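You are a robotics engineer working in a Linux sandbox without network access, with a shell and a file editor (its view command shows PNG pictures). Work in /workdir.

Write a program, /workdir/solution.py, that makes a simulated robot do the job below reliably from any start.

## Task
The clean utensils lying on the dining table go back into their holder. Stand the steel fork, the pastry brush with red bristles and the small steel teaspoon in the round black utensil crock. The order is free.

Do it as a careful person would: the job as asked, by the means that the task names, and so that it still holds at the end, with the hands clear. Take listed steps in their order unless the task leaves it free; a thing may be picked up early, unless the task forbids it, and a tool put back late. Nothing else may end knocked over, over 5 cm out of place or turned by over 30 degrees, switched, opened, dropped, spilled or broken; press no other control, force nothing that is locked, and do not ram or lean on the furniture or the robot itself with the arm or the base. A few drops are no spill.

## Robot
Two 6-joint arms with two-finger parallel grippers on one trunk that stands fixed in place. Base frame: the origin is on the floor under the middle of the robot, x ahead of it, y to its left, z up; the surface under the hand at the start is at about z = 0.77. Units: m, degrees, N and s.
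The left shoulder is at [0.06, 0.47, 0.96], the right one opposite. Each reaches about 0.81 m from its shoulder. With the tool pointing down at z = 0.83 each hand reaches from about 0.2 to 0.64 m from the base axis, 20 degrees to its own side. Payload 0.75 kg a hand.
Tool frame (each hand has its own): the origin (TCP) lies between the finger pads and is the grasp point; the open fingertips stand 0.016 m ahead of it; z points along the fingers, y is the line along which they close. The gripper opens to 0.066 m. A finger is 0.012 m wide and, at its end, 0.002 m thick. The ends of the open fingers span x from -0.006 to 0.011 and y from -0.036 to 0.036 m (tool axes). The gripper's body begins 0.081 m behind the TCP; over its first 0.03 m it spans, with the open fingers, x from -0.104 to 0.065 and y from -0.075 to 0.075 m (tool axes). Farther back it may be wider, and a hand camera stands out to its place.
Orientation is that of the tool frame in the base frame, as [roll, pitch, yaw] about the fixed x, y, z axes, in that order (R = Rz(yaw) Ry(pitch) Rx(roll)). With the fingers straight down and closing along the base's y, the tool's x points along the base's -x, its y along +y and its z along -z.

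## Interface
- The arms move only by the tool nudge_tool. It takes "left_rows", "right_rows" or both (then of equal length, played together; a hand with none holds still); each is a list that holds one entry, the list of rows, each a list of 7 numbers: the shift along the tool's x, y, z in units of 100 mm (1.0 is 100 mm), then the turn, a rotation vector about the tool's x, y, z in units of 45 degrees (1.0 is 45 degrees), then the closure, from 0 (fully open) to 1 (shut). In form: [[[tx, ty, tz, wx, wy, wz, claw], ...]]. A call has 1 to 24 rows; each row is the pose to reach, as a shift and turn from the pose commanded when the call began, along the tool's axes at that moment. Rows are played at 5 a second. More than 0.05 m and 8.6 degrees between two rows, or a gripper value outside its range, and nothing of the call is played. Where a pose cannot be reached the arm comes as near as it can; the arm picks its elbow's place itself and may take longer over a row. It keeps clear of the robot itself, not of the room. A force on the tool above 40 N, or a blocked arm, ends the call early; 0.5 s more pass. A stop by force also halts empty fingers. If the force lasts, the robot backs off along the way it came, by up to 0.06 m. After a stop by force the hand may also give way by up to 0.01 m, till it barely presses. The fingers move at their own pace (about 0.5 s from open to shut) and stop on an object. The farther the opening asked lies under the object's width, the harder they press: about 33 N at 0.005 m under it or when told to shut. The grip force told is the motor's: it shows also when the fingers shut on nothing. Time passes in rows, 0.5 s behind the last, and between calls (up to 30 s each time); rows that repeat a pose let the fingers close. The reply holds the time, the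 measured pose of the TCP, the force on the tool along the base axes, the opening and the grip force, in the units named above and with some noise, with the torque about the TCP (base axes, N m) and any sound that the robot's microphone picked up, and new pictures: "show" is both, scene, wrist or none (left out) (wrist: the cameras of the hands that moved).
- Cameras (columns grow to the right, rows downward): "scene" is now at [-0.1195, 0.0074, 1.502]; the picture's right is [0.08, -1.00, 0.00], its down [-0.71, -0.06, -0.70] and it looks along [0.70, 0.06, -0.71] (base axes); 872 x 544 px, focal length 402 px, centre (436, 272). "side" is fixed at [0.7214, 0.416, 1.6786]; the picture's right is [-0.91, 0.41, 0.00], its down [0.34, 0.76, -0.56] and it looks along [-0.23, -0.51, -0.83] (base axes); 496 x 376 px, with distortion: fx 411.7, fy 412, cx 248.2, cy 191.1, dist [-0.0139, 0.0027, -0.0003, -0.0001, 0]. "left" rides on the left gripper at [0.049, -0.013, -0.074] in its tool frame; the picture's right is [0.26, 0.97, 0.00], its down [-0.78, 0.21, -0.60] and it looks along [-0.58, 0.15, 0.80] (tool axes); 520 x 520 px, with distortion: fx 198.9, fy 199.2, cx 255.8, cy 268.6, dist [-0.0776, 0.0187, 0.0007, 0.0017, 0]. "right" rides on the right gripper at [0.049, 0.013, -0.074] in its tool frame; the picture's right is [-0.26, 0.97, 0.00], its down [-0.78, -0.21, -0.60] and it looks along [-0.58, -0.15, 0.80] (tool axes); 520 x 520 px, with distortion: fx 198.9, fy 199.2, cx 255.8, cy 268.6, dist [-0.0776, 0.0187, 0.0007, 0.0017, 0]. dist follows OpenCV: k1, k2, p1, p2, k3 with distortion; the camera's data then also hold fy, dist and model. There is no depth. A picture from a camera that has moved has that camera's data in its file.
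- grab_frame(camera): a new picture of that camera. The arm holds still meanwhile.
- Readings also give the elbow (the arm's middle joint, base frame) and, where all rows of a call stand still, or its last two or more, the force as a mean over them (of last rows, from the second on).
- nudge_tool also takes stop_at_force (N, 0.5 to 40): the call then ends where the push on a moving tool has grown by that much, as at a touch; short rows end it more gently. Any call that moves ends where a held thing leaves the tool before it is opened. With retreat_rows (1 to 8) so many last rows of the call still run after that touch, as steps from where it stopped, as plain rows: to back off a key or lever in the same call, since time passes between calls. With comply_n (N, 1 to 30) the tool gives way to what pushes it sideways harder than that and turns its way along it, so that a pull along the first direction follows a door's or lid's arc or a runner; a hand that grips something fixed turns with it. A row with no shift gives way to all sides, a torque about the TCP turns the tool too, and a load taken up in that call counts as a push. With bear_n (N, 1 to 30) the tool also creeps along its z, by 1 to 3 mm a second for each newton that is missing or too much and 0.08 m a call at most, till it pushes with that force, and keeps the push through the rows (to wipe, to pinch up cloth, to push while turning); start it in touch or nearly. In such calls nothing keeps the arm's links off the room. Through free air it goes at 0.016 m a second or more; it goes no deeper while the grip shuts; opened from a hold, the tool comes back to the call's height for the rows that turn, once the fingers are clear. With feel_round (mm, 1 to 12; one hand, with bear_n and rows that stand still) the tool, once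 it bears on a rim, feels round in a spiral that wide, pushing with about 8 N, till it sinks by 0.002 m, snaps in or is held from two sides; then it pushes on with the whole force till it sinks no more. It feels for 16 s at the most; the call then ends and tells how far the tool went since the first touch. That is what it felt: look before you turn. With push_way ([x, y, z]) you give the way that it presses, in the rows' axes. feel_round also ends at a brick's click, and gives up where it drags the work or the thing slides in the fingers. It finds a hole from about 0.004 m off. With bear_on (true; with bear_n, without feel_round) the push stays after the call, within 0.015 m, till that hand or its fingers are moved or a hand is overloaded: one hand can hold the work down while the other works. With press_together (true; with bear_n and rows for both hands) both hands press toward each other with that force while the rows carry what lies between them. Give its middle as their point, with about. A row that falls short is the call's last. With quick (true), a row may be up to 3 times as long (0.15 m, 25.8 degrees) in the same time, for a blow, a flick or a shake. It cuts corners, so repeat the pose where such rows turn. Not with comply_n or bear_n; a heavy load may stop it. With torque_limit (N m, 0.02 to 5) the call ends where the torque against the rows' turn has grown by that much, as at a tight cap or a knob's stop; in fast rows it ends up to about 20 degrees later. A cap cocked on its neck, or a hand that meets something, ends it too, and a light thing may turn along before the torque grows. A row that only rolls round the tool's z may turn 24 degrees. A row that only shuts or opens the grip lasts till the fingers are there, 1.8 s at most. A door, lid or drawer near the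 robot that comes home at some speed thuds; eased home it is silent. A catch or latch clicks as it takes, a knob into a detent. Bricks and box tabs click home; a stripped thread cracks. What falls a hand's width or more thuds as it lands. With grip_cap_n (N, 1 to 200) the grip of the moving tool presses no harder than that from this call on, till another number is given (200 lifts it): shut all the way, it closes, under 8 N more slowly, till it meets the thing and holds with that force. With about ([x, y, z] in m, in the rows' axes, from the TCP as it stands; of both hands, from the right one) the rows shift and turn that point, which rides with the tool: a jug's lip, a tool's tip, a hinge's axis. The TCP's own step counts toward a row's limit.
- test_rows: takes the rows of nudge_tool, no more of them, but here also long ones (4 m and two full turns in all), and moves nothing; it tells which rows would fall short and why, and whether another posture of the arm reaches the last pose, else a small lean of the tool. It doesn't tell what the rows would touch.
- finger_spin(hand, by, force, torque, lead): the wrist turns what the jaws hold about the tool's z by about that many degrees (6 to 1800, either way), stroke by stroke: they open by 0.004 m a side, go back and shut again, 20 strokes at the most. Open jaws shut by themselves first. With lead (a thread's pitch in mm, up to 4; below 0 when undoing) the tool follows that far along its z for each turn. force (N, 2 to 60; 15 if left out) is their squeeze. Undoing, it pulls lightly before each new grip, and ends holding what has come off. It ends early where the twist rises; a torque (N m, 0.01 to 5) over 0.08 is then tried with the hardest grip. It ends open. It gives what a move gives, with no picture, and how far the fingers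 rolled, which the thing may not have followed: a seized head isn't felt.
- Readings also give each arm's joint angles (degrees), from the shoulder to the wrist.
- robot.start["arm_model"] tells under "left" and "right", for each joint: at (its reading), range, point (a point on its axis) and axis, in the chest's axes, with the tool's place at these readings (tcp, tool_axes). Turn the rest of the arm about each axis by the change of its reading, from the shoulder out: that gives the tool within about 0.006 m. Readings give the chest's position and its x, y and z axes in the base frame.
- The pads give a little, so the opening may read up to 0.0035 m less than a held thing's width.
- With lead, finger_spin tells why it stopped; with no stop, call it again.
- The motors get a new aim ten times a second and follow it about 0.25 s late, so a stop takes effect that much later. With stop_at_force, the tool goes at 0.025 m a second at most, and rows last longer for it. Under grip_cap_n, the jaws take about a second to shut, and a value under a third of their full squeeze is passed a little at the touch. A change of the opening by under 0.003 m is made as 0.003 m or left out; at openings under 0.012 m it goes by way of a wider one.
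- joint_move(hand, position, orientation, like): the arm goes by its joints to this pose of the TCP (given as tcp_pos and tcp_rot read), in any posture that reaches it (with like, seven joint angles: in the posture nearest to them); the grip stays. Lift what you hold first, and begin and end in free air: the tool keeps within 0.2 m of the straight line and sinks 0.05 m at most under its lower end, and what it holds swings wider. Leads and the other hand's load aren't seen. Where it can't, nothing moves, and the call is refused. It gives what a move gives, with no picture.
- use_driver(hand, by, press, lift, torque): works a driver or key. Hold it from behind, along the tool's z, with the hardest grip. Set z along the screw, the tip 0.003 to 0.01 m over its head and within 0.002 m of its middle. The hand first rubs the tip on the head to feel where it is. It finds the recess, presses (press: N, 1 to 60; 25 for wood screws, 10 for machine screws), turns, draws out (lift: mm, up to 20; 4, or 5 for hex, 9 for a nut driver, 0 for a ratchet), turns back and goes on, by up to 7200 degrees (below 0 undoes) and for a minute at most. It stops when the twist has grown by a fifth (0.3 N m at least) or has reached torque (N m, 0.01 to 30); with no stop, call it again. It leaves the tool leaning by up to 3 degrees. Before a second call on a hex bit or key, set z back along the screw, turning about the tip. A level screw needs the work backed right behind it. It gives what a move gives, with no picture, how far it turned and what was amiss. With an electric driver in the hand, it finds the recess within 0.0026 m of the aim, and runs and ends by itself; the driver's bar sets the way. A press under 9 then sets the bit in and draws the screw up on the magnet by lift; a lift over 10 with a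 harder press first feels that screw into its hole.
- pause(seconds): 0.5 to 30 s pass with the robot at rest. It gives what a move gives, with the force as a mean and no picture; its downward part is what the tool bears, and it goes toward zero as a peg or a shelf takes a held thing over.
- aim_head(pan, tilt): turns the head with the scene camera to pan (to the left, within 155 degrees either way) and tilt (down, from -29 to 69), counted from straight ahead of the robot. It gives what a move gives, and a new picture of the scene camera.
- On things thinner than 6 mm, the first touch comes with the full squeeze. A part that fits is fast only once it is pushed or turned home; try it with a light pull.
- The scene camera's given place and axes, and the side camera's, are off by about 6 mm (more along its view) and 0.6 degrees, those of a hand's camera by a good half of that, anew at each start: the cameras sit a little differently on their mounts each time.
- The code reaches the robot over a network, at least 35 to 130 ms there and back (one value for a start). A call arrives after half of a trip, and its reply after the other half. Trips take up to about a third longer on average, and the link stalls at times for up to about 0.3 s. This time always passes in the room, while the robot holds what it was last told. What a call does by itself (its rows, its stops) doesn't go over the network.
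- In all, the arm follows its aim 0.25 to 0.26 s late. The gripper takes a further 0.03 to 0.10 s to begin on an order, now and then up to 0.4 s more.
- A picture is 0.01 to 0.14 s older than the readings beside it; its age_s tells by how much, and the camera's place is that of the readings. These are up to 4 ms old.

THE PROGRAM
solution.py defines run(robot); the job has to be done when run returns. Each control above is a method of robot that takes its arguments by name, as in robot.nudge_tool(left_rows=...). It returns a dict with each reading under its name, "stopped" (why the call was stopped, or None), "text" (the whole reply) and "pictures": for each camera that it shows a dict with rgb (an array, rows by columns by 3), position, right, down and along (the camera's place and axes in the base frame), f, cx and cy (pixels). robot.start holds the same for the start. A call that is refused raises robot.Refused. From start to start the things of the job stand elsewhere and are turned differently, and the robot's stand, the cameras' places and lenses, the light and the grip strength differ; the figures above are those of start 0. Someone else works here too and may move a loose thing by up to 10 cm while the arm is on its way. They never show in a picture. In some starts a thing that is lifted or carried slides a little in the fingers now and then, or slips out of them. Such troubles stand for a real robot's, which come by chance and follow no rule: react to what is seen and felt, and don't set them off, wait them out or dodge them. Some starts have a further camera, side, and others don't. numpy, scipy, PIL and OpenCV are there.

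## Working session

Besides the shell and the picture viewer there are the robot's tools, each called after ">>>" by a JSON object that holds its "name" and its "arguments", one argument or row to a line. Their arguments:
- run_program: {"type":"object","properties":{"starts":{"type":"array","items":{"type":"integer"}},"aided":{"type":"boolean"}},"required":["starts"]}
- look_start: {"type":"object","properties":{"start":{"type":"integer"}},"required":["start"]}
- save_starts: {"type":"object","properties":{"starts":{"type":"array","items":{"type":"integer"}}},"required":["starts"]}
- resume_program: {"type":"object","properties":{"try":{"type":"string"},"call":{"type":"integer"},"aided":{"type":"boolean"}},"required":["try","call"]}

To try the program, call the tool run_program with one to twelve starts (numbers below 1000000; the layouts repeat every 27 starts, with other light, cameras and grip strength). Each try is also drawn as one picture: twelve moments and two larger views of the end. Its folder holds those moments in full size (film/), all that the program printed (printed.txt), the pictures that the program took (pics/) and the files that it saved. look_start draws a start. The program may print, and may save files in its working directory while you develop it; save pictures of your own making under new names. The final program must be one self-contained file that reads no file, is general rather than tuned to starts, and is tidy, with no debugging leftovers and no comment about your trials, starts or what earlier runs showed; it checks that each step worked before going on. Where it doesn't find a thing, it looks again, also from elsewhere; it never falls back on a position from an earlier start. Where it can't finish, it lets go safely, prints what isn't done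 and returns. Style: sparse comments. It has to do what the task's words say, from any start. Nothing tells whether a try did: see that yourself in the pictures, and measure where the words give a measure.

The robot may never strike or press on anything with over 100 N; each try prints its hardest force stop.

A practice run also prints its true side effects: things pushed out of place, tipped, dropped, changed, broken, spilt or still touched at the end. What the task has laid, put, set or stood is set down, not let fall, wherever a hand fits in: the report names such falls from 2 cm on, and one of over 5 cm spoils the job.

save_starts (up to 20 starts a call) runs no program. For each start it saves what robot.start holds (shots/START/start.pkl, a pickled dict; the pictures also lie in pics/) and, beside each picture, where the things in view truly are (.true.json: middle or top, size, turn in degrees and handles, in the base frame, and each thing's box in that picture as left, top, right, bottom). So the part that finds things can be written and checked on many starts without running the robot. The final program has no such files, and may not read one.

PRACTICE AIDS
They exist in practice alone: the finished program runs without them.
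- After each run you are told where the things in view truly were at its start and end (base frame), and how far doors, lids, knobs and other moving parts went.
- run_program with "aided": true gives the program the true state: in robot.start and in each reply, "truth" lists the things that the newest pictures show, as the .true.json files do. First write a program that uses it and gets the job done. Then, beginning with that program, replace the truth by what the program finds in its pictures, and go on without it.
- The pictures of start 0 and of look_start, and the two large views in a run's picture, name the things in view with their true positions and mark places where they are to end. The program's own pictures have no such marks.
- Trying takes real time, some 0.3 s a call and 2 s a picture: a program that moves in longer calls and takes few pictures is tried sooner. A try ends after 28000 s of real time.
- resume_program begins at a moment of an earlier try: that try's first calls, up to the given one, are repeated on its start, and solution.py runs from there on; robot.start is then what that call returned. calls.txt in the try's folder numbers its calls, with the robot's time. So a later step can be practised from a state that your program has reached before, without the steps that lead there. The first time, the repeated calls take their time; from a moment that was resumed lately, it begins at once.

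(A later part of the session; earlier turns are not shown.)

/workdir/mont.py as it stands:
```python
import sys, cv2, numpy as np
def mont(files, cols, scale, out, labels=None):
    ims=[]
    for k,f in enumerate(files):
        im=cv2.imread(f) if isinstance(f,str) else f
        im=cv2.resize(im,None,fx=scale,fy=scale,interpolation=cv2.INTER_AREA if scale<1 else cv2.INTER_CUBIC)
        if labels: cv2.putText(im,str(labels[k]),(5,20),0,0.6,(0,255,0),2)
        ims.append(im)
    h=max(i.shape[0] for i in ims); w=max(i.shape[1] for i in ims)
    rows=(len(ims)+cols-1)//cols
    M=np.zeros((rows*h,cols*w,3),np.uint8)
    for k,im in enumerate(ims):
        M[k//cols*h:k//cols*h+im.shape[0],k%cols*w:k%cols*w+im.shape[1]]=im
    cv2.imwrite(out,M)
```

View /workdir/tmp/m1.png

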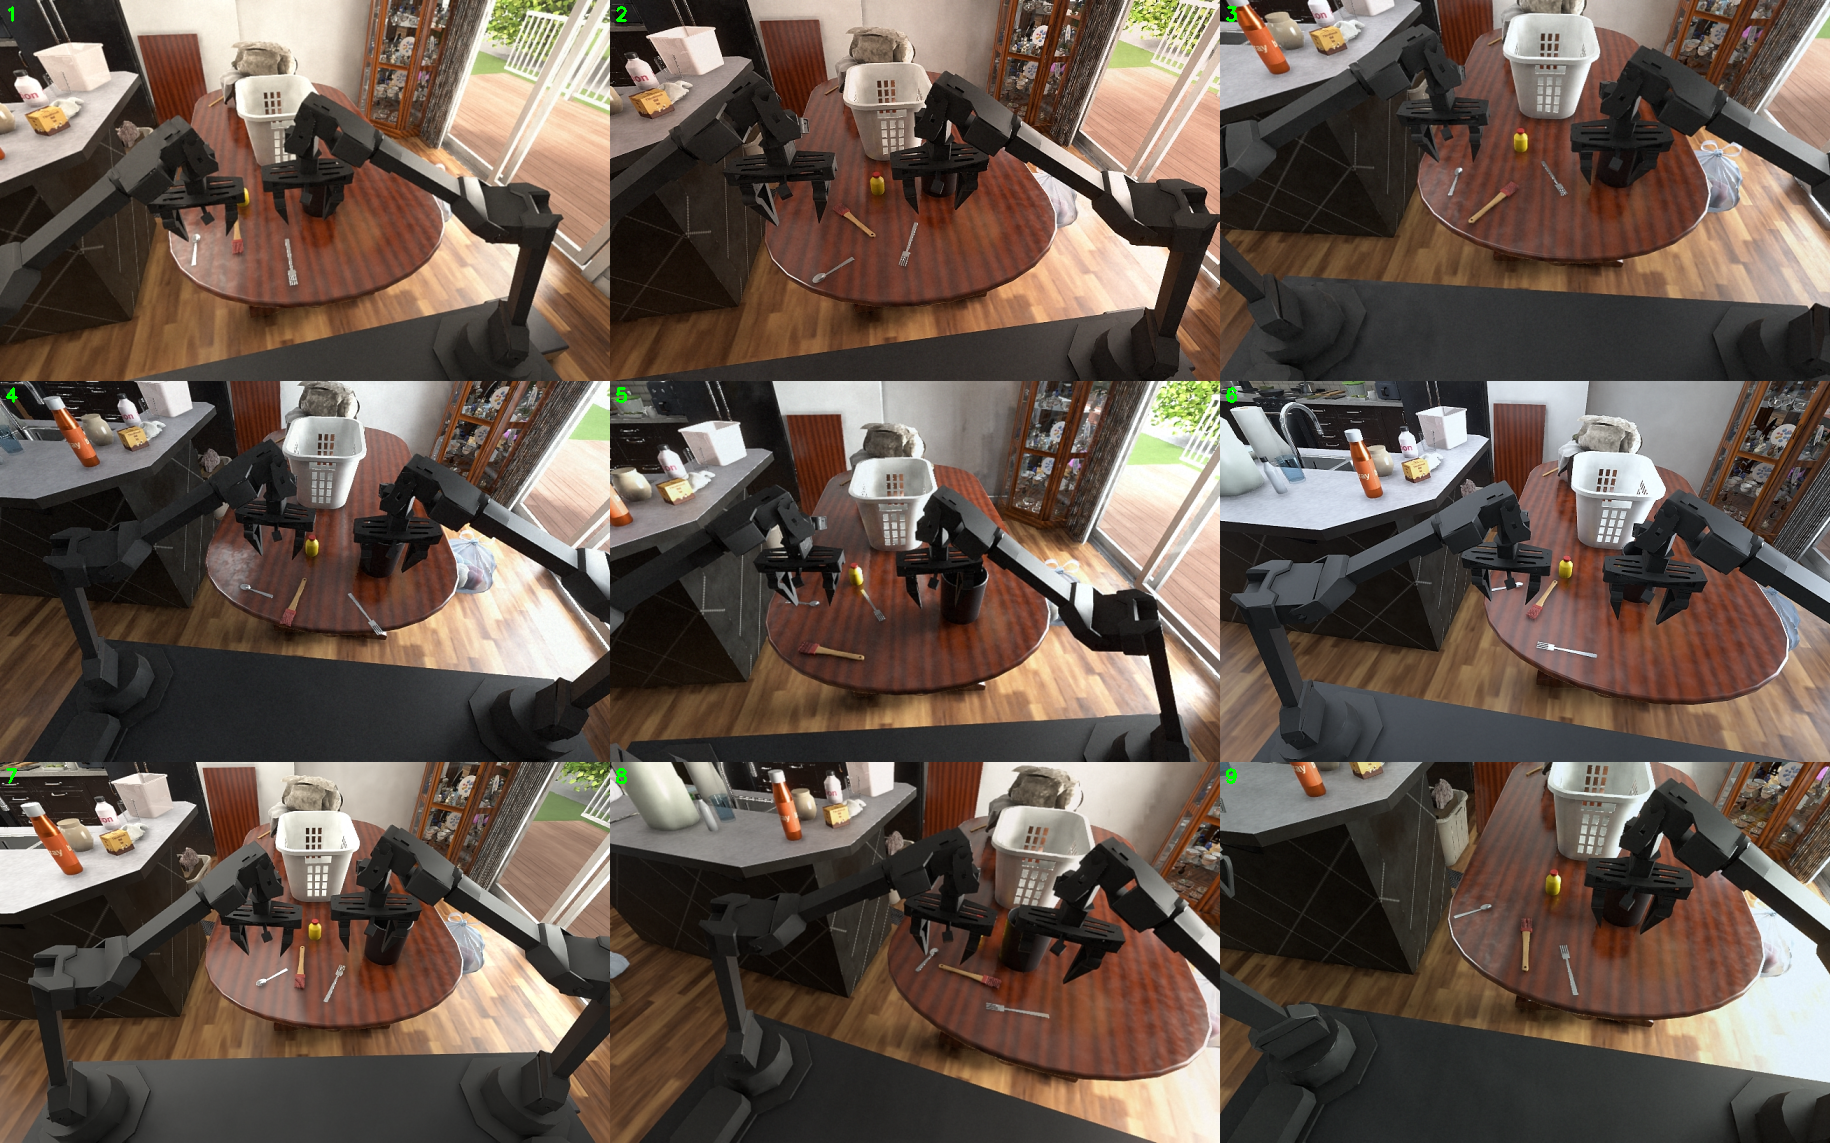

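View /workdir/tmp/m2.png

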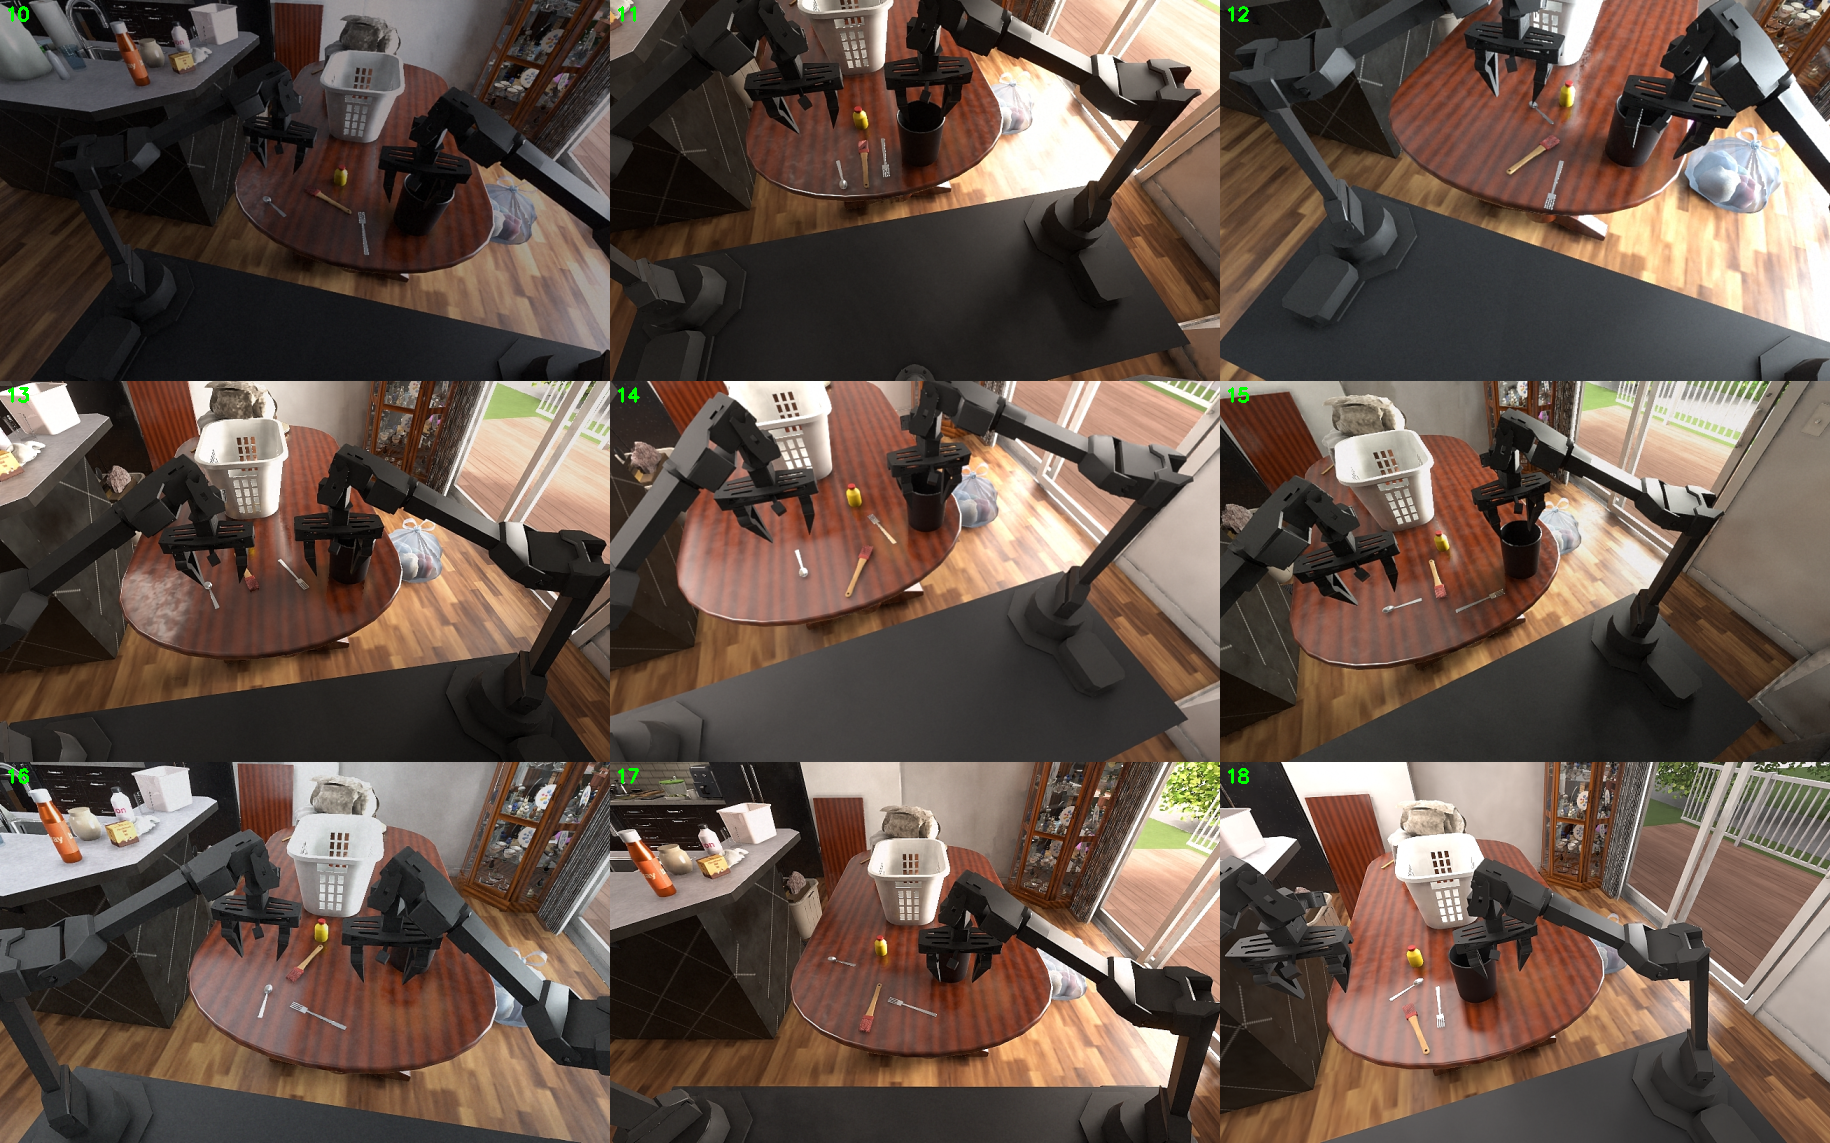

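View /workdir/tmp/m3.png

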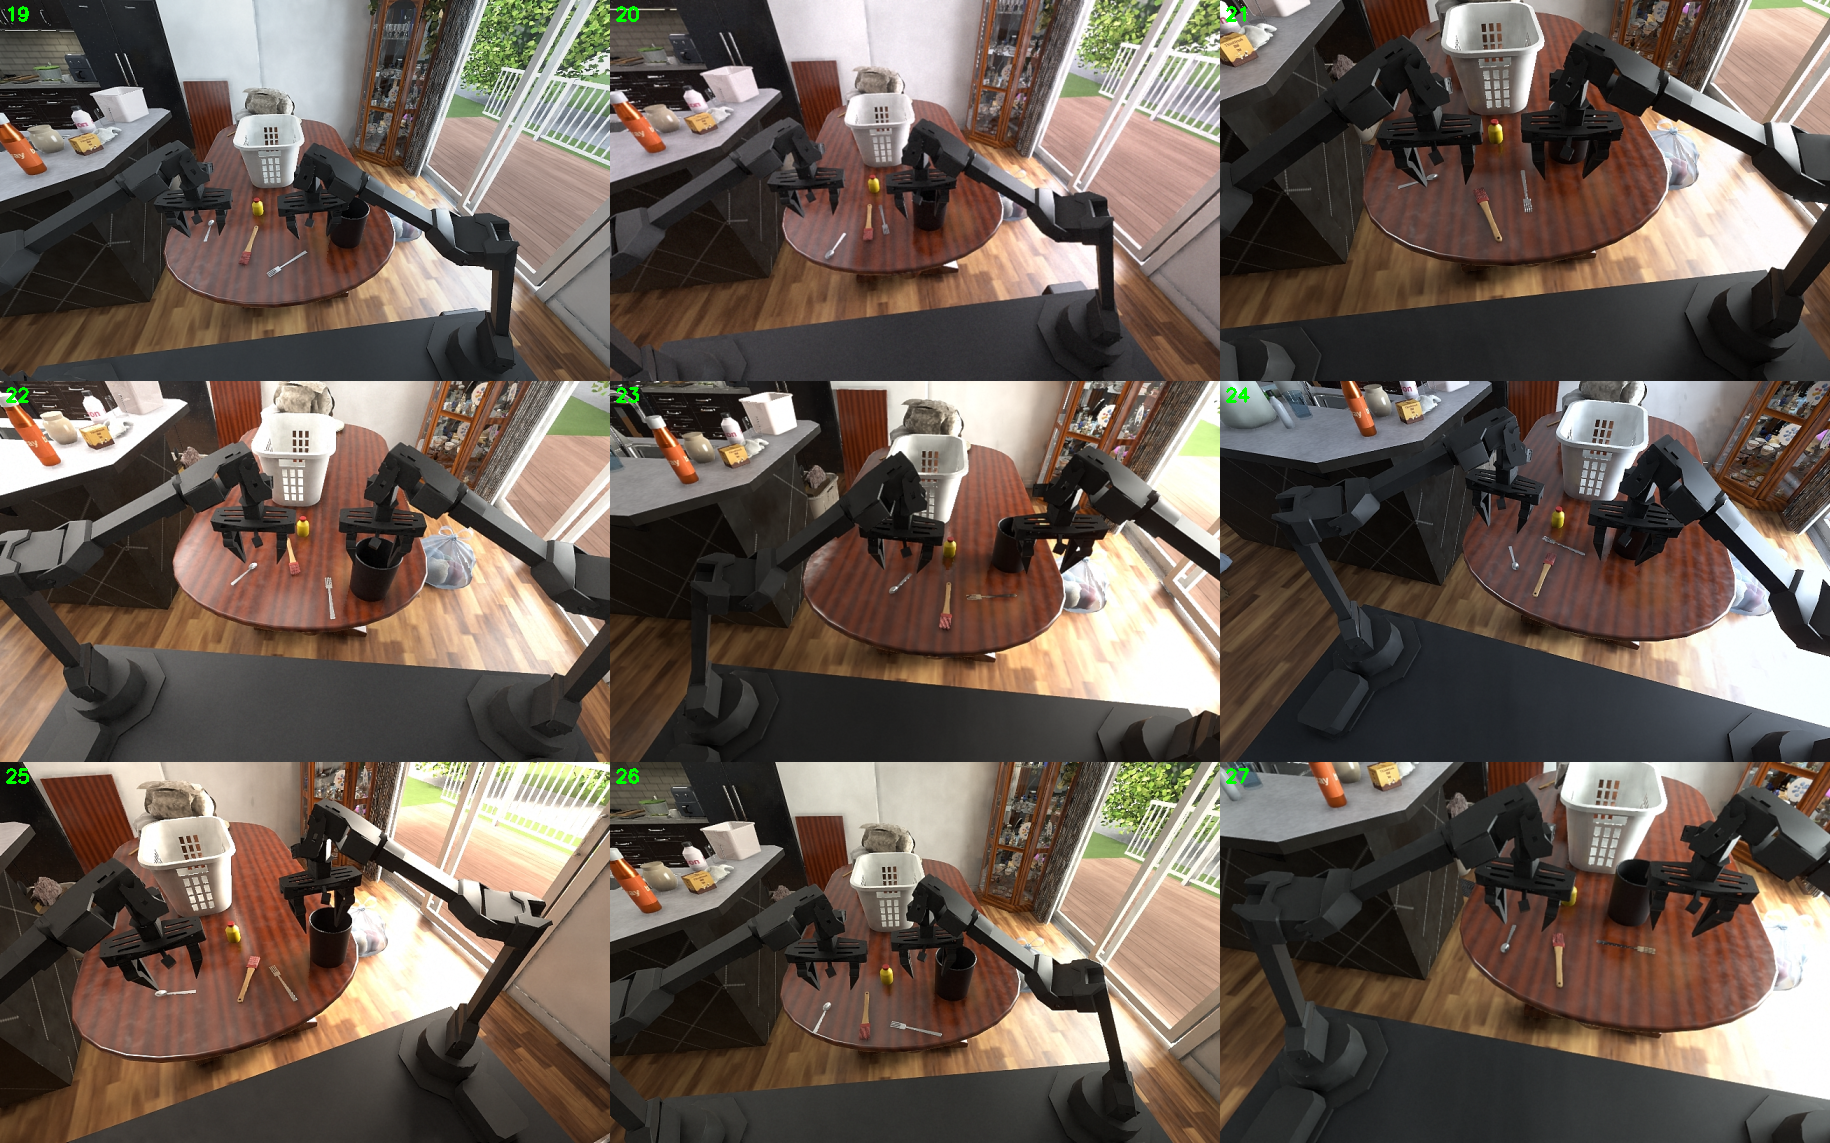

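```bash
cd /workdir; mkdir -p dev; cat > dev/kin.py <<'E'
import numpy as np
from scipy.spatial.transform import Rotation as Rot

SIDE = {"right": 1.0, "left": -1.0}
UPPER = np.array([0.06, 0.0, 0.30])
FORE, WRIST = 0.30, 0.20
Q_LO = np.radians([-175, -104, 2, -175, -105, -175])
Q_HI = np.radians([175, 70, 178, 175, 126, 175])


def rz(a):
    c, s = np.cos(a), np.sin(a)
    return np.array([[c, -s, 0], [s, c, 0], [0, 0, 1.0]])


def ry(a):
    c, s = np.cos(a), np.sin(a)
    return np.array([[c, 0, s], [0, 1.0, 0], [-s, 0, c]])


def rx(a):
    c, s = np.cos(a), np.sin(a)
    return np.array([[1.0, 0, 0], [0, c, -s], [0, s, c]])


def shoulder(hand):
    return np.array([0.06, -0.47 * SIDE[hand], 0.96])


def fk(hand, q):
    s = SIDE[hand]
    base = rz(s * q[0])
    fore = base @ ry(q[1] + q[2])
    R = fore @ rz(s * q[3]) @ ry(q[4]) @ rz(s * q[5])
    return shoulder(hand) + base @ ry(q[1]) @ UPPER + FORE * fore[:, 2] + WRIST * R[:, 2], R


def ik(hand, p, R, margin=0.0):
    s = SIDE[hand]
    w = p - WRIST * R[:, 2] - shoulder(hand)
    d, up = np.linalg.norm(w), np.linalg.norm(UPPER)
    c = (d * d - up * up - FORE * FORE) / (2 * up * FORE)
    if abs(c) > 1:
        return []
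    bend = np.arccos(c)
    az = np.arctan2(w[1], w[0])
    lean = np.arctan2(np.hypot(w[0], w[1]), w[2]) - np.arctan2(FORE * np.sin(bend), up + FORE * c)
    q1 = lean - np.arctan2(UPPER[0], UPPER[2])
    M = (rz(az) @ ry(lean + bend)).T @ R
    out = []
    for k in (1.0, -1.0):
        q = np.array([s * az, q1, lean + bend - q1, s * np.arctan2(k * M[1, 2], k * M[0, 2]),
                      k * np.arccos(np.clip(M[2, 2], -1, 1)), s * np.arctan2(k * M[2, 1], -k * M[2, 0])])
        if np.all(q > Q_LO + margin) and np.all(q < Q_HI - margin):
            out.append(q)
    return out
E
cat > tmp/t.py <<'E'
import sys; sys.path.insert(0,'dev')
from kin import *
import pickle
for i in [0,1,9,32]:
    s=pickle.load(open(f'shots/{i}/start.pkl','rb'))
    for h in ['left','right']:
        q=np.radians(np.delete(s[h+'_joint angles'],2))
        p,R=fk(h,q)
        R2=Rot.from_euler('xyz',s[h+'_tcp_rot'],degrees=True).as_matrix()
        print(h,np.round(p-s[h+'_tcp_pos'],4),np.degrees(Rot.from_matrix(R.T@R2).magnitude()), [np.round(np.degrees(x-q),2) for x in ik(h,np.array(s[h+'_tcp_pos']),R2)])
    for c in ['left','right','side']: print({k:v for k,v in s['pictures'][c].items() if k in ('f','cx','cy','dist')})
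    for h in ['left','right']:
        R2=Rot.from_euler('xyz',s[h+'_tcp_rot'],degrees=True).as_matrix(); c=s['pictures'][h]
        print(np.round(R2.T@(c['position']-s[h+'_tcp_pos']),4), np.round(R2.T@c['along'],3))
E
python3 tmp/t.py
```

```text
left [ 0.0004  0.0001 -0.0004] 0.05208743188162362 [array([ 0.07,  0.  , -0.09, -0.04,  0.09,  0.1 ])]
right [ 0.0004  0.0004 -0.0006] 0.13643300809716014 [array([ 0.05, -0.1 ,  0.02, -0.09,  0.06,  0.12])]
{'f': 198.9, 'cx': 255.8, 'cy': 268.6, 'dist': array([-0.0776,  0.0187,  0.0007,  0.0017,  0.    ])}
{'f': 198.9, 'cx': 255.8, 'cy': 268.6, 'dist': array([-0.0776,  0.0187,  0.0007,  0.0017,  0.    ])}
{'f': 411.7, 'cx': 248.2, 'cy': 191.1, 'dist': array([-0.0139,  0.0027, -0.0003, -0.0001,  0.    ])}
[ 0.0479 -0.0129 -0.0741] [-0.576  0.152  0.803]
[ 0.0482  0.0121 -0.0753] [-0.576 -0.151  0.803]
left [-0.0003 -0.0002 -0.0008] 0.13229332149772985 [array([-0.01, -0.01, -0.15, -0.09,  0.07, -0.  ])]
right [ 0.      0.0007 -0.0003] 0.01915834294182153 [array([-0.05, -0.15,  0.17,  0.01, -0.04, -0.05])]
{'f': 198.9, 'cx': 255.8, 'cy': 268.6, 'dist': array([-0.0776,  0.0187,  0.0007,  0.0017,  0.    ])}
{'f': 198.9, 'cx': 255.8, 'cy': 268.6, 'dist': array([-0.0776,  0.0187,  0.0007,  0.0017,  0.    ])}
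{'f': 351.5, 'cx': 248.2, 'cy': 191.1, 'dist': array([-0.0139,  0.0027, -0.0003, -0.0001,  0.    ])}
[ 0.0485 -0.0133 -0.0741] [-0.576  0.152  0.803]
[ 0.0487  0.0123 -0.0751] [-0.576 -0.154  0.803]
left [ 0.      0.0007 -0.    ] 0.07732287178850832 [array([ 0.05, -0.09,  0.08,  0.07,  0.03,  0.04])]
right [ 0.0003  0.0008 -0.0009] 0.1099217249648536 [array([-0.  , -0.16,  0.06, -0.04,  0.07,  0.08])]
{'f': 198.9, 'cx': 255.8, 'cy': 268.6, 'dist': array([-0.0776,  0.0187,  0.0007,  0.0017,  0.    ])}
{'f': 198.9, 'cx': 255.8, 'cy': 268.6, 'dist': array([-0.0776,  0.0187,  0.0007,  0.0017,  0.    ])}
{'f': 355.3, 'cx': 248.2, 'cy': 191.1, 'dist': array([-0.0139,  0.0027, -0.0003, -0.0001,  0.    ])}
[ 0.048  -0.0124 -0.0742] [-0.575  0.154  0.803]
[ 0.0478  0.0129 -0.0751] [-0.576 -0.151  0.803]
left [ 0.0003 -0.0004 -0.0004] 0.1082314544959385 [array([ 0.02, -0.15,  0.07, -0.04, -0.03,  0.  ])]
right [ 0.0004 -0.0002 -0.0001] 0.10549410443359847 [array([ 0.06, -0.12,  0.07, -0.01, -0.05,  0.03])]
{'f': 198.9, 'cx': 255.8, 'cy': 268.6, 'dist': array([-0.0776,  0.0187,  0.0007,  0.0017,  0.    ])}
{'f': 198.9, 'cx': 255.8, 'cy': 268.6, 'dist': array([-0.0776,  0.0187,  0.0007,  0.0017,  0.    ])}
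{'f': 484.3, 'cx': 248.2, 'cy': 191.1, 'dist': array([-0.0139,  0.0027, -0.0003, -0.0001,  0.    ])}
[ 0.049 -0.013 -0.074] [-0.577  0.154  0.802]
[ 0.0491  0.0133 -0.075 ] [-0.577 -0.151  0.803]
```

```bash
cd /workdir; cat > dev/explib.py <<'E'
import pickle, time
LOG = []


def read_pose(r, hand):
    return np.array(r[hand + "_tcp_pos"]), Rot.from_euler("xyz", r[hand + "_tcp_rot"], degrees=True).as_matrix()


class Bot:
    def __init__(self, robot):
        self.robot = robot
        self.last = robot.start
        self.cmd = {h: read_pose(robot.start, h) for h in SIDE}
        self.claw = {h: 0.0 for h in SIDE}

    def q(self, hand):
        return np.radians(np.delete(self.last[hand + "_joint angles"], 2))

    def note(self, tag, r, hands):
        self.last = r
        for h in hands:
            p, R = read_pose(r, h)
            pc, Rc = self.cmd[h]
            print(tag, h, "t", r["clock"], "p", p, "err mm", np.round((p - pc) * 1000, 1), "rot err", np.round(np.degrees(Rot.from_matrix(R @ Rc.T).as_rotvec()), 1),
                  "F", r[h + "_wrist_force"], "T", r[h + "_torque"], "w", r[h + "_width"], "g", r[h + "_grip_force"], "q", r[h + "_joint angles"], "STOP" if r["stopped"] else "", r["stopped"] or "")
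        LOG.append((tag, {k: v for k, v in r.items() if k != "pictures"}, dict(self.cmd)))
        pickle.dump(LOG, open("log.pkl", "wb"))

    def play(self, tag, paths, **kw):
        n = max(len(v) for v in paths.values())
        for i in range(0, n, 24):
            args = {}
            for h, path in paths.items():
                p0, R0 = self.cmd[h]
                part = [path[min(j, len(path) - 1)] for j in range(i, min(n, i + 24))]
                args[h + "_rows"] = [[[*map(float, R0.T @ (p - p0) * 10), *map(float, Rot.from_matrix(R0.T @ R).as_rotvec() / (np.pi / 4)), self.claw[h]] for p, R in part]]
                self.cmd[h] = part[-1]
            r = self.robot.nudge_tool(**args, **kw)
            self.note(tag, r, paths)
            if r["stopped"]:
                print(r["text"])
                break
        return r

    def line(self, hand, p, R, step=0.03, turn=7.0, start=None):
        p0, R0 = start or self.cmd[hand]
        v = Rot.from_matrix(R0.T @ R).as_rotvec()
        n = int(max(np.linalg.norm(p - p0) / step, np.degrees(np.linalg.norm(v)) / turn)) + 1
        return [(p0 + (p - p0) * k / n, R0 @ Rot.from_rotvec(v * k / n).as_matrix()) for k in range(1, n + 1)]

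    def joints(self, hand, p, R, step=0.035, turn=7.0):
        q0 = min(ik(hand, *self.cmd[hand]), key=lambda q: np.abs(q - self.q(hand)).max())
        q1 = min(ik(hand, np.array(p), R), key=lambda q: np.abs(q - q0).max())
        fine = [fk(hand, q0 + (q1 - q0) * t) for t in np.linspace(0, 1, 400)]
        out, at = [], fine[0]
        for f in fine:
            if np.linalg.norm(f[0] - at[0]) > step or np.degrees(Rot.from_matrix(at[1].T @ f[1]).magnitude()) > turn:
                out.append(f)
                at = f
        return out + [fine[-1]]

    def snap(self, *cams):
        for c in cams:
            r = self.robot.grab_frame(camera=c)
            LOG.append(("snap " + c, {k: v for k, v in r.items() if k != "pictures"}, dict(self.cmd)))
        pickle.dump(LOG, open("log.pkl", "wb"))
        return r


def aim(az, tilt, roll=0.0):
    return rz(np.radians(az)) @ ry(np.pi - np.radians(tilt)) @ rz(np.radians(roll))


def truth(r):
    t = r["truth"]
    t = t["things"] if isinstance(t, dict) else t
    return {x["name"]: x for x in t}
E
cat > dev/e1.py <<'E'
def run(robot):
    b = Bot(robot)
    print(robot.start["truth"])
    T = truth(robot.start)
    b.play("park", {"left": b.joints("left", [0.27, 0.45, 1.13], aim(0, 0)), "right": b.joints("right", [0.27, -0.45, 1.13], aim(0, 0))})
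    r = robot.aim_head(pan=0, tilt=45)
    print(r["text"])
    b.snap("side")
    b.play("show1", {"right": b.joints("right", [0.17, -0.0, 1.22], aim(90, 90, 45))})
    b.snap("scene")
    b.claw["right"] = 1.0
    b.play("shut", {"right": [b.cmd["right"]] * 4})
    b.snap("scene", "right")
    b.play("show2", {"right": b.joints("right", [0.17, -0.0, 1.22], aim(90, 90, -45))})
    b.snap("scene")
    b.claw["right"] = 0.0
    b.play("open", {"right": [b.cmd["right"]] * 4})
    b.snap("scene")
    c = np.array(T["utensil crock"]["centre"])
    az = np.degrees(np.arctan2(c[1] + 0.47, c[0] - 0.06))
    u = rz(np.radians(az))[:, 0]
    b.play("mid", {"right": b.joints("right", [0.45, -0.3, 1.15], aim(az, 45, 0))})
    b.play("flip", {"right": b.joints("right", [0.45, -0.3, 1.15], aim(az, 45, 170))})
    p = c - 0.03 * u
    p[2] = 1.02
    b.play("over", {"right": b.joints("right", p, aim(az, 55, 170))})
    b.snap("scene", "side", "right")
    p = c - 0.02 * u
    p[2] = 0.96
    b.play("over2", {"right": b.line("right", p, aim(az, 50, 170))})
    b.snap("side", "right")
    p = c - 0.1 * u
    p[2] = 1.1
    b.play("up", {"right": b.line("right", p, aim(az, 55, 170))})
    s = np.array(T["teaspoon"]["centre"])
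    b.play("spoon", {"left": b.joints("left", s + [0, 0, 0.1], aim(0, 0, 0))})
    b.snap("scene", "side", "left")
    b.play("spoon", {"left": b.line("left", s + [0, 0, 0.05], aim(0, 0, 0))})
    b.snap("left")
    for k in range(12):
        b.play("down", {"left": b.line("left", s + [0, 0, 0.04 - 0.005 * k], aim(0, 0, 0)) + [(s + [0, 0, 0.04 - 0.005 * k], aim(0, 0, 0))] * 2})
    b.snap("left", "side")
    b.play("spoon", {"left": b.line("left", s + [0, 0, 0.1], aim(0, 0, 0))})
E
cat dev/kin.py dev/explib.py dev/e1.py > solution.py; python3 -c "
import solution as S, numpy as np
for R in [S.aim(90,90,45),S.aim(90,90,-45)]:
    print([np.round(np.degrees(q)) for q in S.ik('right',np.array([0.17,0,1.22]),R)])
"
```

```text
[array([ 68., -12., 111., 111.,  24., -67.]), array([ 68., -12., 111., -69., -24., 113.])]
[array([  68.,  -12.,  111.,  111.,   24., -157.]), array([ 68., -12., 111., -69., -24.,  23.])]
```

>>> {"name": "run_program", "arguments": {
  "starts": [0],
  "aided": true
}}

```text
start 0: the program ran to its end; ended at 54 s after 43 calls; force stops 0; side effects: none; picture: runs/003_start0/film.png
truly, at the start (base frame, m): teaspoon middle [0.548, 0.199, 0.772], turned 177.0 degrees; utensil crock middle [0.749, -0.179, 0.855], turned 138.0 degrees; pastry brush middle [0.493, 0.031, 0.776], turned 8.0 degrees; fork middle [0.585, -0.17, 0.772], turned -93.0 degrees
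truly, at the end (base frame, m): teaspoon middle [0.548, 0.199, 0.772], turned 177.0 degrees; utensil crock middle [0.749, -0.179, 0.855], turned 138.0 degrees; pastry brush middle [0.493, 0.031, 0.776], turned 8.0 degrees; fork middle [0.585, -0.17, 0.772], turned -93.0 degrees; mustard bottle middle [0.77, 0.03, 0.812], turned 180.0 degrees
 38.2 p [0.549  0.1965 0.818 ] err mm [ 1.  -2.5  6. ] rot err [-0.8  0.2 -0.1] F [-1.5, 0.2, 3.9] T [0.1, 0.33, -0.02] w 0.0659 g 0.1 q [28.9, 51.3, 0.0, 54.9, 0.8, 73.7, 28.6]  
down left t 39.5 p [0.5495 0.1964 0.8132] err mm [ 1.5 -2.6  6.2] rot err [-0.8  0.1 -0.1] F [1.9, -1.2, 5.0] T [0.19, 0.41, 0.03] w 0.0659 g 0.1 q [28.9, 51.8, 0.0, 54.9, 0.8, 73.1, 28.6]  
down left t 40.7 p [0.5489 0.1964 0.8086] err mm [ 0.9 -2.6  6.6] rot err [-0.8  0.1 -0.1] F [2.8, -1.6, 5.6] T [0.17, 0.4, -0.02] w 0.0659 g 0.1 q [29.0, 52.0, 0.0, 55.5, 0.8, 72.3, 28.6]  
down left t 42.0 p [0.5489 0.1965 0.8023] err mm [ 0.9 -2.5  5.3] rot err [-0.8  0.1 -0.1] F [5.3, -1.8, 5.2] T [0.16, 0.43, 0.01] w 0.0659 g 0.0 q [29.0, 52.4, 0.0, 55.8, 0.8, 71.6, 28.6]  
down left t 43.2 p [0.5488 0.1964 0.7976] err mm [ 0.8 -2.6  5.6] rot err [-0.8  0.1 -0.1] F [0.3, 0.4, 5.1] T [0.15, 0.44, -0.01] w 0.0659 g 0.1 q [29.0, 52.9, 0.0, 55.8, 0.8, 71.1, 28.6]  
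down left t 44.5 p [0.5487 0.1965 0.7923] err mm [ 0.7 -2.5  5.3] rot err [-0.8  0.1 -0.1] F [4.0, -1.8, 5.4] T [0.19, 0.41, -0.03] w 0.0659 g 0.0 q [29.0, 53.3, 0.0, 56.1, 0.8, 70.4, 28.6]  
down left t 45.7 p [0.5485 0.1964 0.7882] err mm [ 0.5 -2.6  6.2] rot err [-0.7  0.2 -0.1] F [-5.1, 1.7, 8.0] T [0.03, 0.4, -0.04] w 0.0659 g 0.1 q [29.0, 53.7, 0.0, 56.2, 0.8, 70.0, 28.6]  
down left t 46.9 p [0.549  0.1961 0.788 ] err mm [ 1.  -2.9 11. ] rot err [-0.8  0.  -0.6] F [-1.5, 0.8, 13.5] T [-0.07, 0.49, -0.18] w 0.0655 g 0.1 q [29.0, 53.7, 0.0, 56.2, 0.8, 69.8, 28.1]  
down left t 48.2 p [0.5494 0.1957 0.7879] err mm [ 1.4 -3.3 15.9] rot err [-0.9 -0.1 -1. ] F [-4.5, 4.3, 17.2] T [-0.13, 0.73, -0.35] w 0.0651 g 0.0 q [29.0, 53.7, 0.0, 56.2, 0.8, 69.6, 27.7]  
down left t 49.4 p [0.5501 0.1953 0.7879] err mm [ 2.1 -3.7 20.9] rot err [-1.  -0.3 -1.3] F [-15.5, 8.9, 21.5] T [-0.18, 0.77, -0.44] w 0.0651 g 0.1 q [29.0, 53.7, 0.0, 56.2, 0.8, 69.4, 27.4]  
down left t 50.7 p [0.551  0.1948 0.7878] err mm [ 3.  -4.2 25.8] rot err [-1.2 -0.6 -1.6] F [-18.3, 11.4, 24.6] T [-0.21, 0.79, -0.51] w 0.0648 g 0.2 q [29.0, 53.7, 0.0, 56.2, 0.8, 69.1, 27.1]  
down left t 51.9 p [0.5519 0.1941 0.7874] err mm [ 3.9 -4.9 30.4] rot err [-1.3 -0.9 -1.8] F [-19.8, 13.0, 28.6] T [-0.32, 0.93, -0.59] w 0.0648 g 0.1 q [29.0, 53.7, 0.0, 56.2, 0.9, 68.8, 26.9]  
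spoon left t 53.6 p [0.5445 0.1988 0.8494] err mm [ -3.5  -0.2 -22.6] rot err [ 0.5  2.5 -0.1] F [0.6, -0.7, -8.0] T [-0.23, -0.27, 0.02] w 0.0659 g 0.1 q [29.0, 50.4, 0.0, 50.4, 0.8, 81.7, 28.6]
```

```bash
cd /workdir; ls runs/003_start0 runs/003_start0/*/; cat runs/003_start0/printed.txt | cut -c1-330 | head -60; cat runs/003_start0/calls.txt | cut -c1-200 | head -20
```

```text
runs/003_start0:
calls.txt
film
film.png
log.pkl
pics
printed.txt
solution.py

runs/003_start0/film/:
00_0s.png
01_4s.png
02_8s.png
03_14s.png
04_16s.png
05_25s.png
06_28s.png
07_35s.png
08_36s.png
09_47s.png
10_52s.png
11_54s.png

runs/003_start0/pics/:
000_left.json
000_left.png
000_right.json
000_right.png
000_scene.json
000_scene.png
000_side.json
000_side.png
002_scene.json
002_scene.png
003_side.json
003_side.png
005_scene.json
005_scene.png
007_scene.json
007_scene.png
008_right.json
008_right.png
010_scene.json
010_scene.png
012_scene.json
012_scene.png
017_scene.json
017_scene.png
018_side.json
018_side.png
019_right.json
019_right.png
021_side.json
021_side.png
022_right.json
022_right.png
026_scene.json
026_scene.png
027_side.json
027_side.png
028_left.json
028_left.png
030_left.json
030_left.png
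045_left.json
045_left.png
047_side.json
047_side.png
[{'name': 'teaspoon', 'centre': [0.548, 0.199, 0.772], 'size': [0.13, 0.02, 0.005], 'yaw': 177.0, 'tilt': 0, 'foot_top_z': [0.77, 0.775]}, {'name': 'utensil crock', 'centre': [0.749, -0.179, 0.855], 'size': [0.15, 0.15, 0.17], 'yaw': 138.0, 'tilt': 0, 'foot_top_z': [0.77, 0.94]}, {'name': 'pastry brush', 'centre': [0.493, 0.031,
park left t 2.9 p [0.2728 0.4516 1.127 ] err mm [ 2.8  1.6 -3. ] rot err [-0.7  1.1  0. ] F [10.4, -2.9, 9.6] T [0.13, 0.43, 0.06] w 0.0659 g 0.1 q [4.2, -25.3, 0.0, 101.8, 0.8, 104.6, 4.4]  
park right t 2.9 p [ 0.2704 -0.4521  1.1289] err mm [ 0.4 -2.1 -1.1] rot err [ 0.6  0.5 -0. ] F [9.9, 2.1, 8.4] T [-0.1, 0.13, -0.04] w 0.0659 g 0.0 q [4.3, -26.0, 0.0, 101.9, 0.6, 104.6, 4.4]  
clock: 4.1
left_tcp_pos: [0.2727, 0.4515, 1.127]
left_tcp_rot: [-179.2, -1.0, 179.9]
left_wrist_force: [10.4, -1.8, 8.8]
left_torque: [0.11, 0.39, 0.03]
left_width: 0.0659
left_grip_force: 0.1
left_joint angles: [4.1, -25.4, 0.0, 101.8, 0.9, 104.5, 4.3]
left_elbow: [-0.0151, 0.4751, 1.257]
right_tcp_pos: [0.2702, -0.4522, 1.1286]
right_tcp_rot: [179.4, -0.5, 180.0]
right_wrist_force: [9.4, 1.5, 8.5]
right_torque: [-0.08, 0.15, -0.04]
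right_width: 0.0659
right_grip_force: 0.1
right_joint angles: [4.3, -26.1, 0.0, 102.0, 0.6, 104.6, 4.4]
right_elbow: [-0.018, -0.4759, 1.2561]
chest position: [0.0, -0.0002, 0.9599]
chest axes: [[1.0, 0.0, 0.0], [0.0, 1.0, 0.0], [0.0, 0.0, 1.0]]
head pan, tilt: [0.0, 45.0]
show1 right t 8.3 p [ 0.1682 -0.0037  1.2279] err mm [-1.8 -3.7  7.9] rot err [ 0.7 -1.1  0.2] F [1.0, -0.5, 4.6] T [0.06, -0.07, 0.34] w 0.0659 g 0.2 q [67.7, -13.0, 0.0, 110.7, 109.5, 24.0, -67.0]  
shut right t 10.3 p [ 0.168  -0.0031  1.2269] err mm [-2.  -3.1  6.9] rot err [ 0.8 -0.9 -0. ] F [2.0, -2.0, 1.8] T [0.18, 0.04, 0.35] w 0.0 g 24.7 q [68.0, -12.9, 0.0, 110.8, 110.6, 23.6, -67.9]  
show2 right t 14.0 p [ 0.1682 -0.0025  1.2251] err mm [-1.8 -2.5  5.1] rot err [ 0.5 -0.7  0. ] F [0.7, -2.1, 3.4] T [0.01, -0.08, 0.18] w 0.0 g 25.1 q [68.0, -12.7, 0.0, 110.9, 110.5, 23.6, -157.7]  
open right t 16.0 p [ 0.1679 -0.0023  1.2242] err mm [-2.1 -2.3  4.2] rot err [ 0.4 -1.   0. ] F [0.6, -3.2, -0.9] T [0.17, 0.07, 0.37] w 0.0659 g 0.1 q [68.1, -12.7, 0.0, 110.9, 110.4, 23.4, -158.0]  
mid right t 20.0 p [ 0.4512 -0.2977  1.1391] err mm [  1.2   2.3 -10.9] rot err [-0.   1.4  0.4] F [0.8, 0.1, -8.4] T [0.2, -0.32, 0.02] w 0.0659 g 0.0 q [23.8, -13.1, 0.0, 99.6, 0.1, 49.8, 0.6]  
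flip right t 25.5 p [ 0.4512 -0.2996  1.1428] err mm [ 1.2  0.4 -7.2] rot err [0.1 1.1 0.2] F [4.8, 2.3, -0.1] T [-0.08, 0.33, 0.01] w 0.0659 g 0.0 q [23.5, -13.4, 0.0, 99.4, 0.2, 49.9, 170.5]  
over right t 28.1 p [ 0.7188 -0.1886  1.018 ] err mm [-2.6  2.1 -2. ] rot err [0.2 0.9 0.2] F [-25.3, -10.5, -3.7] T [-0.1, 0.44, 0.0] w 0.0659 g 0.0 q [23.0, 45.0, 0.0, 44.0, 0.7, 36.7, 169.8]  
over2 right t 29.8 p [ 0.7282 -0.1857  0.9593] err mm [-2.4  1.1 -0.7] rot err [0.5 0.6 0.2] F [-29.9, -11.1, -3.3] T [0.03, -0.09, -0.05] w 0.0659 g 0.0 q [22.9, 52.4, 0.0, 38.9, 0.9, 39.0, 169.7]  
up right t 31.9 p [ 0.6631 -0.216   1.0806] err mm [  6.2   1.9 -19.4] rot err [-0.2  1.9  0.2] F [21.8, 9.9, 3.8] T [0.09, -0.38, -0.04] w 0.0659 g 0.0 q [22.6, 28.2, 0.0, 61.0, 1.1, 37.5, 169.2]  
spoon left t 35.4 p [0.5456 0.1989 0.8755] err mm [-2.4 -0.1  3.5] rot err [-0.5  0.8 -0.2] F [-21.4, 11.1, -0.2] T [0.11, 0.43, -0.01] w 0.0659 g 0.1 q [28.9, 47.4, 0.0, 51.1, 0.8, 82.1, 28.5]  
spoon left t 36.9 p [0.5495 0.1964 0.8299] err mm [ 1.5 -2.6  7.9] rot err [-0.8  0.1 -0.1] F [3.6, -1.2, 5.9] T [0.14, 0.39, -0.01] w 0.0659 g 0.1 q [28.9, 50.5, 0.0, 54.1, 0.8, 75.2, 28.6]  
down left t 38.2 p [0.549  0.1965 0.818 ] err mm [ 1.  -2.5  6. ] rot err [-0.8  0.2 -0.1] F [-1.5, 0.2, 3.9] T [0.1, 0.33, -0.02] w 0.0659 g 0.1 q [28.9, 51.3, 0.0, 54.9, 0.8, 73.7, 28.6]  
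down left t 39.5 p [0.5495 0.1964 0.8132] err mm [ 1.5 -2.6  6.2] rot err [-0.8  0.1 -0.1] F [1.9, -1.2, 5.0] T [0.19, 0.41, 0.03] w 0.0659 g 0.1 q [28.9, 51.8, 0.0, 54.9, 0.8, 73.1, 28.6]  
down left t 40.7 p [0.5489 0.1964 0.8086] err mm [ 0.9 -2.6  6.6] rot err [-0.8  0.1 -0.1] F [2.8, -1.6, 5.6] T [0.17, 0.4, -0.02] w 0.0659 g 0.1 q [29.0, 52.0, 0.0, 55.5, 0.8, 72.3, 28.6]  
down left t 42.0 p [0.5489 0.1965 0.8023] err mm [ 0.9 -2.5  5.3] rot err [-0.8  0.1 -0.1] F [5.3, -1.8, 5.2] T [0.16, 0.43, 0.01] w 0.0659 g 0.0 q [29.0, 52.4, 0.0, 55.8, 0.8, 71.6, 28.6]  
down left t 43.2 p [0.5488 0.1964 0.7976] err mm [ 0.8 -2.6  5.6] rot err [-0.8  0.1 -0.1] F [0.3, 0.4, 5.1] T [0.15, 0.44, -0.01] w 0.0659 g 0.1 q [29.0, 52.9, 0.0, 55.8, 0.8, 71.1, 28.6]  
down left t 44.5 p [0.5487 0.1965 0.7923] err mm [ 0.7 -2.5  5.3] rot err [-0.8  0.1 -0.1] F [4.0, -1.8, 5.4] T [0.19, 0.41, -0.03] w 0.0659 g 0.0 q [29.0, 53.3, 0.0, 56.1, 0.8, 70.4, 28.6]  
down left t 45.7 p [0.5485 0.1964 0.7882] err mm [ 0.5 -2.6  6.2] rot err [-0.7  0.2 -0.1] F [-5.1, 1.7, 8.0] T [0.03, 0.4, -0.04] w 0.0659 g 0.1 q [29.0, 53.7, 0.0, 56.2, 0.8, 70.0, 28.6]  
down left t 46.9 p [0.549  0.1961 0.788 ] err mm [ 1.  -2.9 11. ] rot err [-0.8  0.  -0.6] F [-1.5, 0.8, 13.5] T [-0.07, 0.49, -0.18] w 0.0655 g 0.1 q [29.0, 53.7, 0.0, 56.2, 0.8, 69.8, 28.1]  
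down left t 48.2 p [0.5494 0.1957 0.7879] err mm [ 1.4 -3.3 15.9] rot err [-0.9 -0.1 -1. ] F [-4.5, 4.3, 17.2] T [-0.13, 0.73, -0.35] w 0.0651 g 0.0 q [29.0, 53.7, 0.0, 56.2, 0.8, 69.6, 27.7]  
down left t 49.4 p [0.5501 0.1953 0.7879] err mm [ 2.1 -3.7 20.9] rot err [-1.  -0.3 -1.3] F [-15.5, 8.9, 21.5] T [-0.18, 0.77, -0.44] w 0.0651 g 0.1 q [29.0, 53.7, 0.0, 56.2, 0.8, 69.4, 27.4]  
down left t 50.7 p [0.551  0.1948 0.7878] err mm [ 3.  -4.2 25.8] rot err [-1.2 -0.6 -1.6] F [-18.3, 11.4, 24.6] T [-0.21, 0.79, -0.51] w 0.0648 g 0.2 q [29.0, 53.7, 0.0, 56.2, 0.8, 69.1, 27.1]  
down left t 51.9 p [0.5519 0.1941 0.7874] err mm [ 3.9 -4.9 30.4] rot err [-1.3 -0.9 -1.8] F [-19.8, 13.0, 28.6] T [-0.32, 0.93, -0.59] w 0.0648 g 0.1 q [29.0, 53.7, 0.0, 56.2, 0.9, 68.8, 26.9]  
spoon left t 53.6 p [0.5445 0.1988 0.8494] err mm [ -3.5  -0.2 -22.6] rot err [ 0.5  2.5 -0.1] F [0.6, -0.7, -8.0] T [-0.23, -0.27, 0.02] w 0.0659 g 0.1 q [29.0, 50.4, 0.0, 50.4, 0.8, 81.7, 28.6]  
1 2.9 s nudge_tool
2 4.1 s aim_head
3 4.2 s grab_frame
4 8.3 s nudge_tool
5 8.5 s grab_frame
6 10.3 s nudge_tool
7 10.5 s grab_frame
8 10.6 s grab_frame
9 14.0 s nudge_tool
10 14.1 s grab_frame
11 16.0 s nudge_tool
12 16.1 s grab_frame
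13 20.0 s nudge_tool
14 25.5 s nudge_tool
15 28.1 s nudge_tool
16 28.3 s grab_frame
17 28.4 s grab_frame
18 28.6 s grab_frame
19 29.8 s nudge_tool
20 29.9 s grab_frame
```

View /workdir/runs/003_start0/film.png

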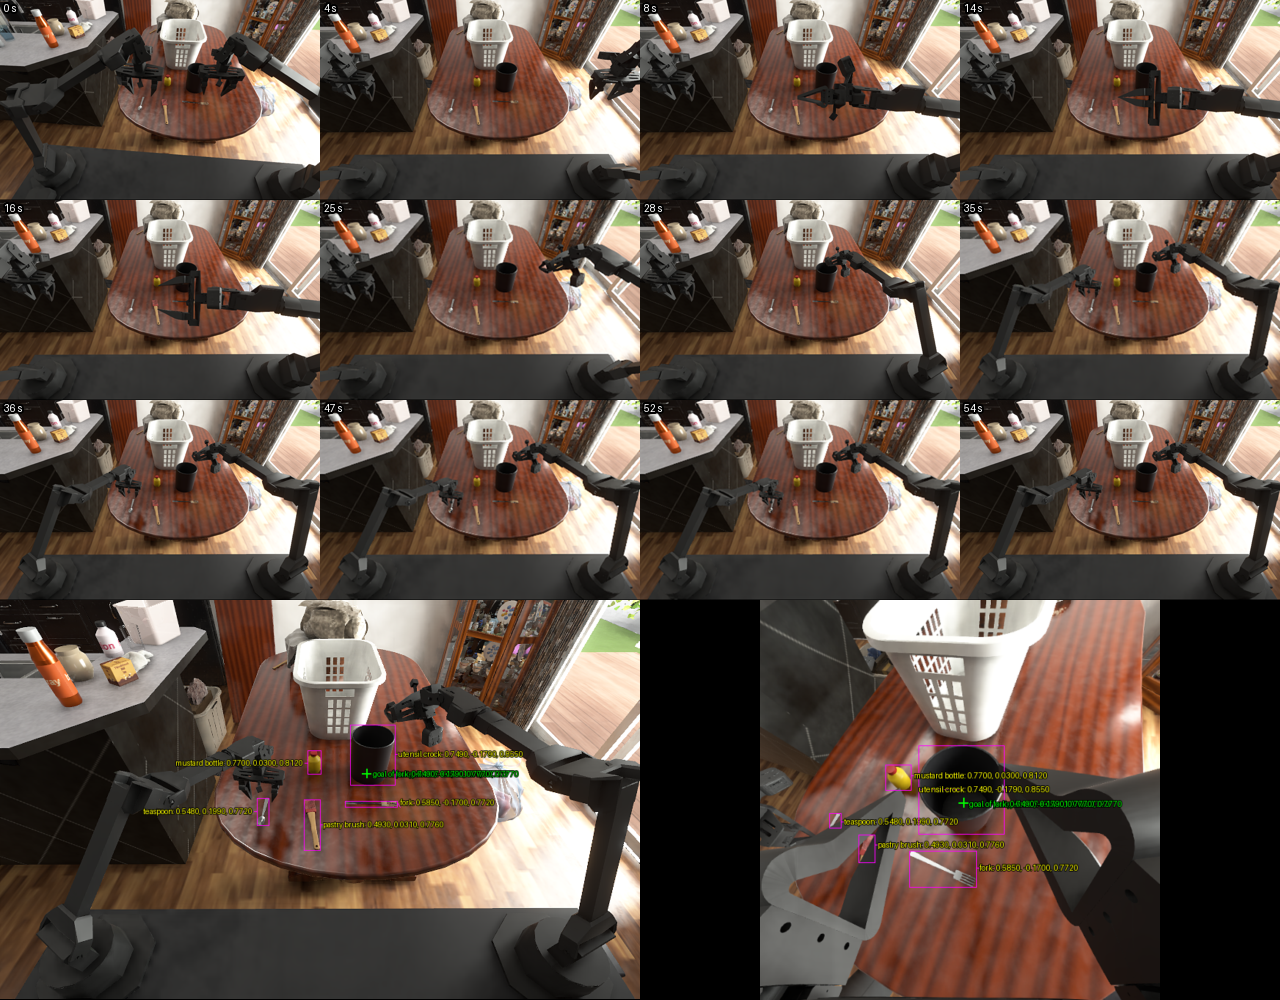

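```bash
cd /workdir; python3 -c "
from mont import *
d='runs/003_start0/pics/'
ims=[cv2.imread(d+f)[130:420,280:680] for f in ['005_scene.png','007_scene.png','010_scene.png','012_scene.png']]
ims=[(255*(i/255.)**0.6).astype('uint8') for i in ims]
mont(ims,2,2.2,'tmp/m1.png')
mont([d+f for f in ['008_right.png','019_right.png','022_right.png','028_left.png','030_left.png','045_left.png']],3,1.2,'tmp/m2.png')
mont([d+f for f in ['018_side.png','021_side.png','027_side.png','047_side.png']],2,1.7,'tmp/m3.png')
"
```

```text
(no output)
```

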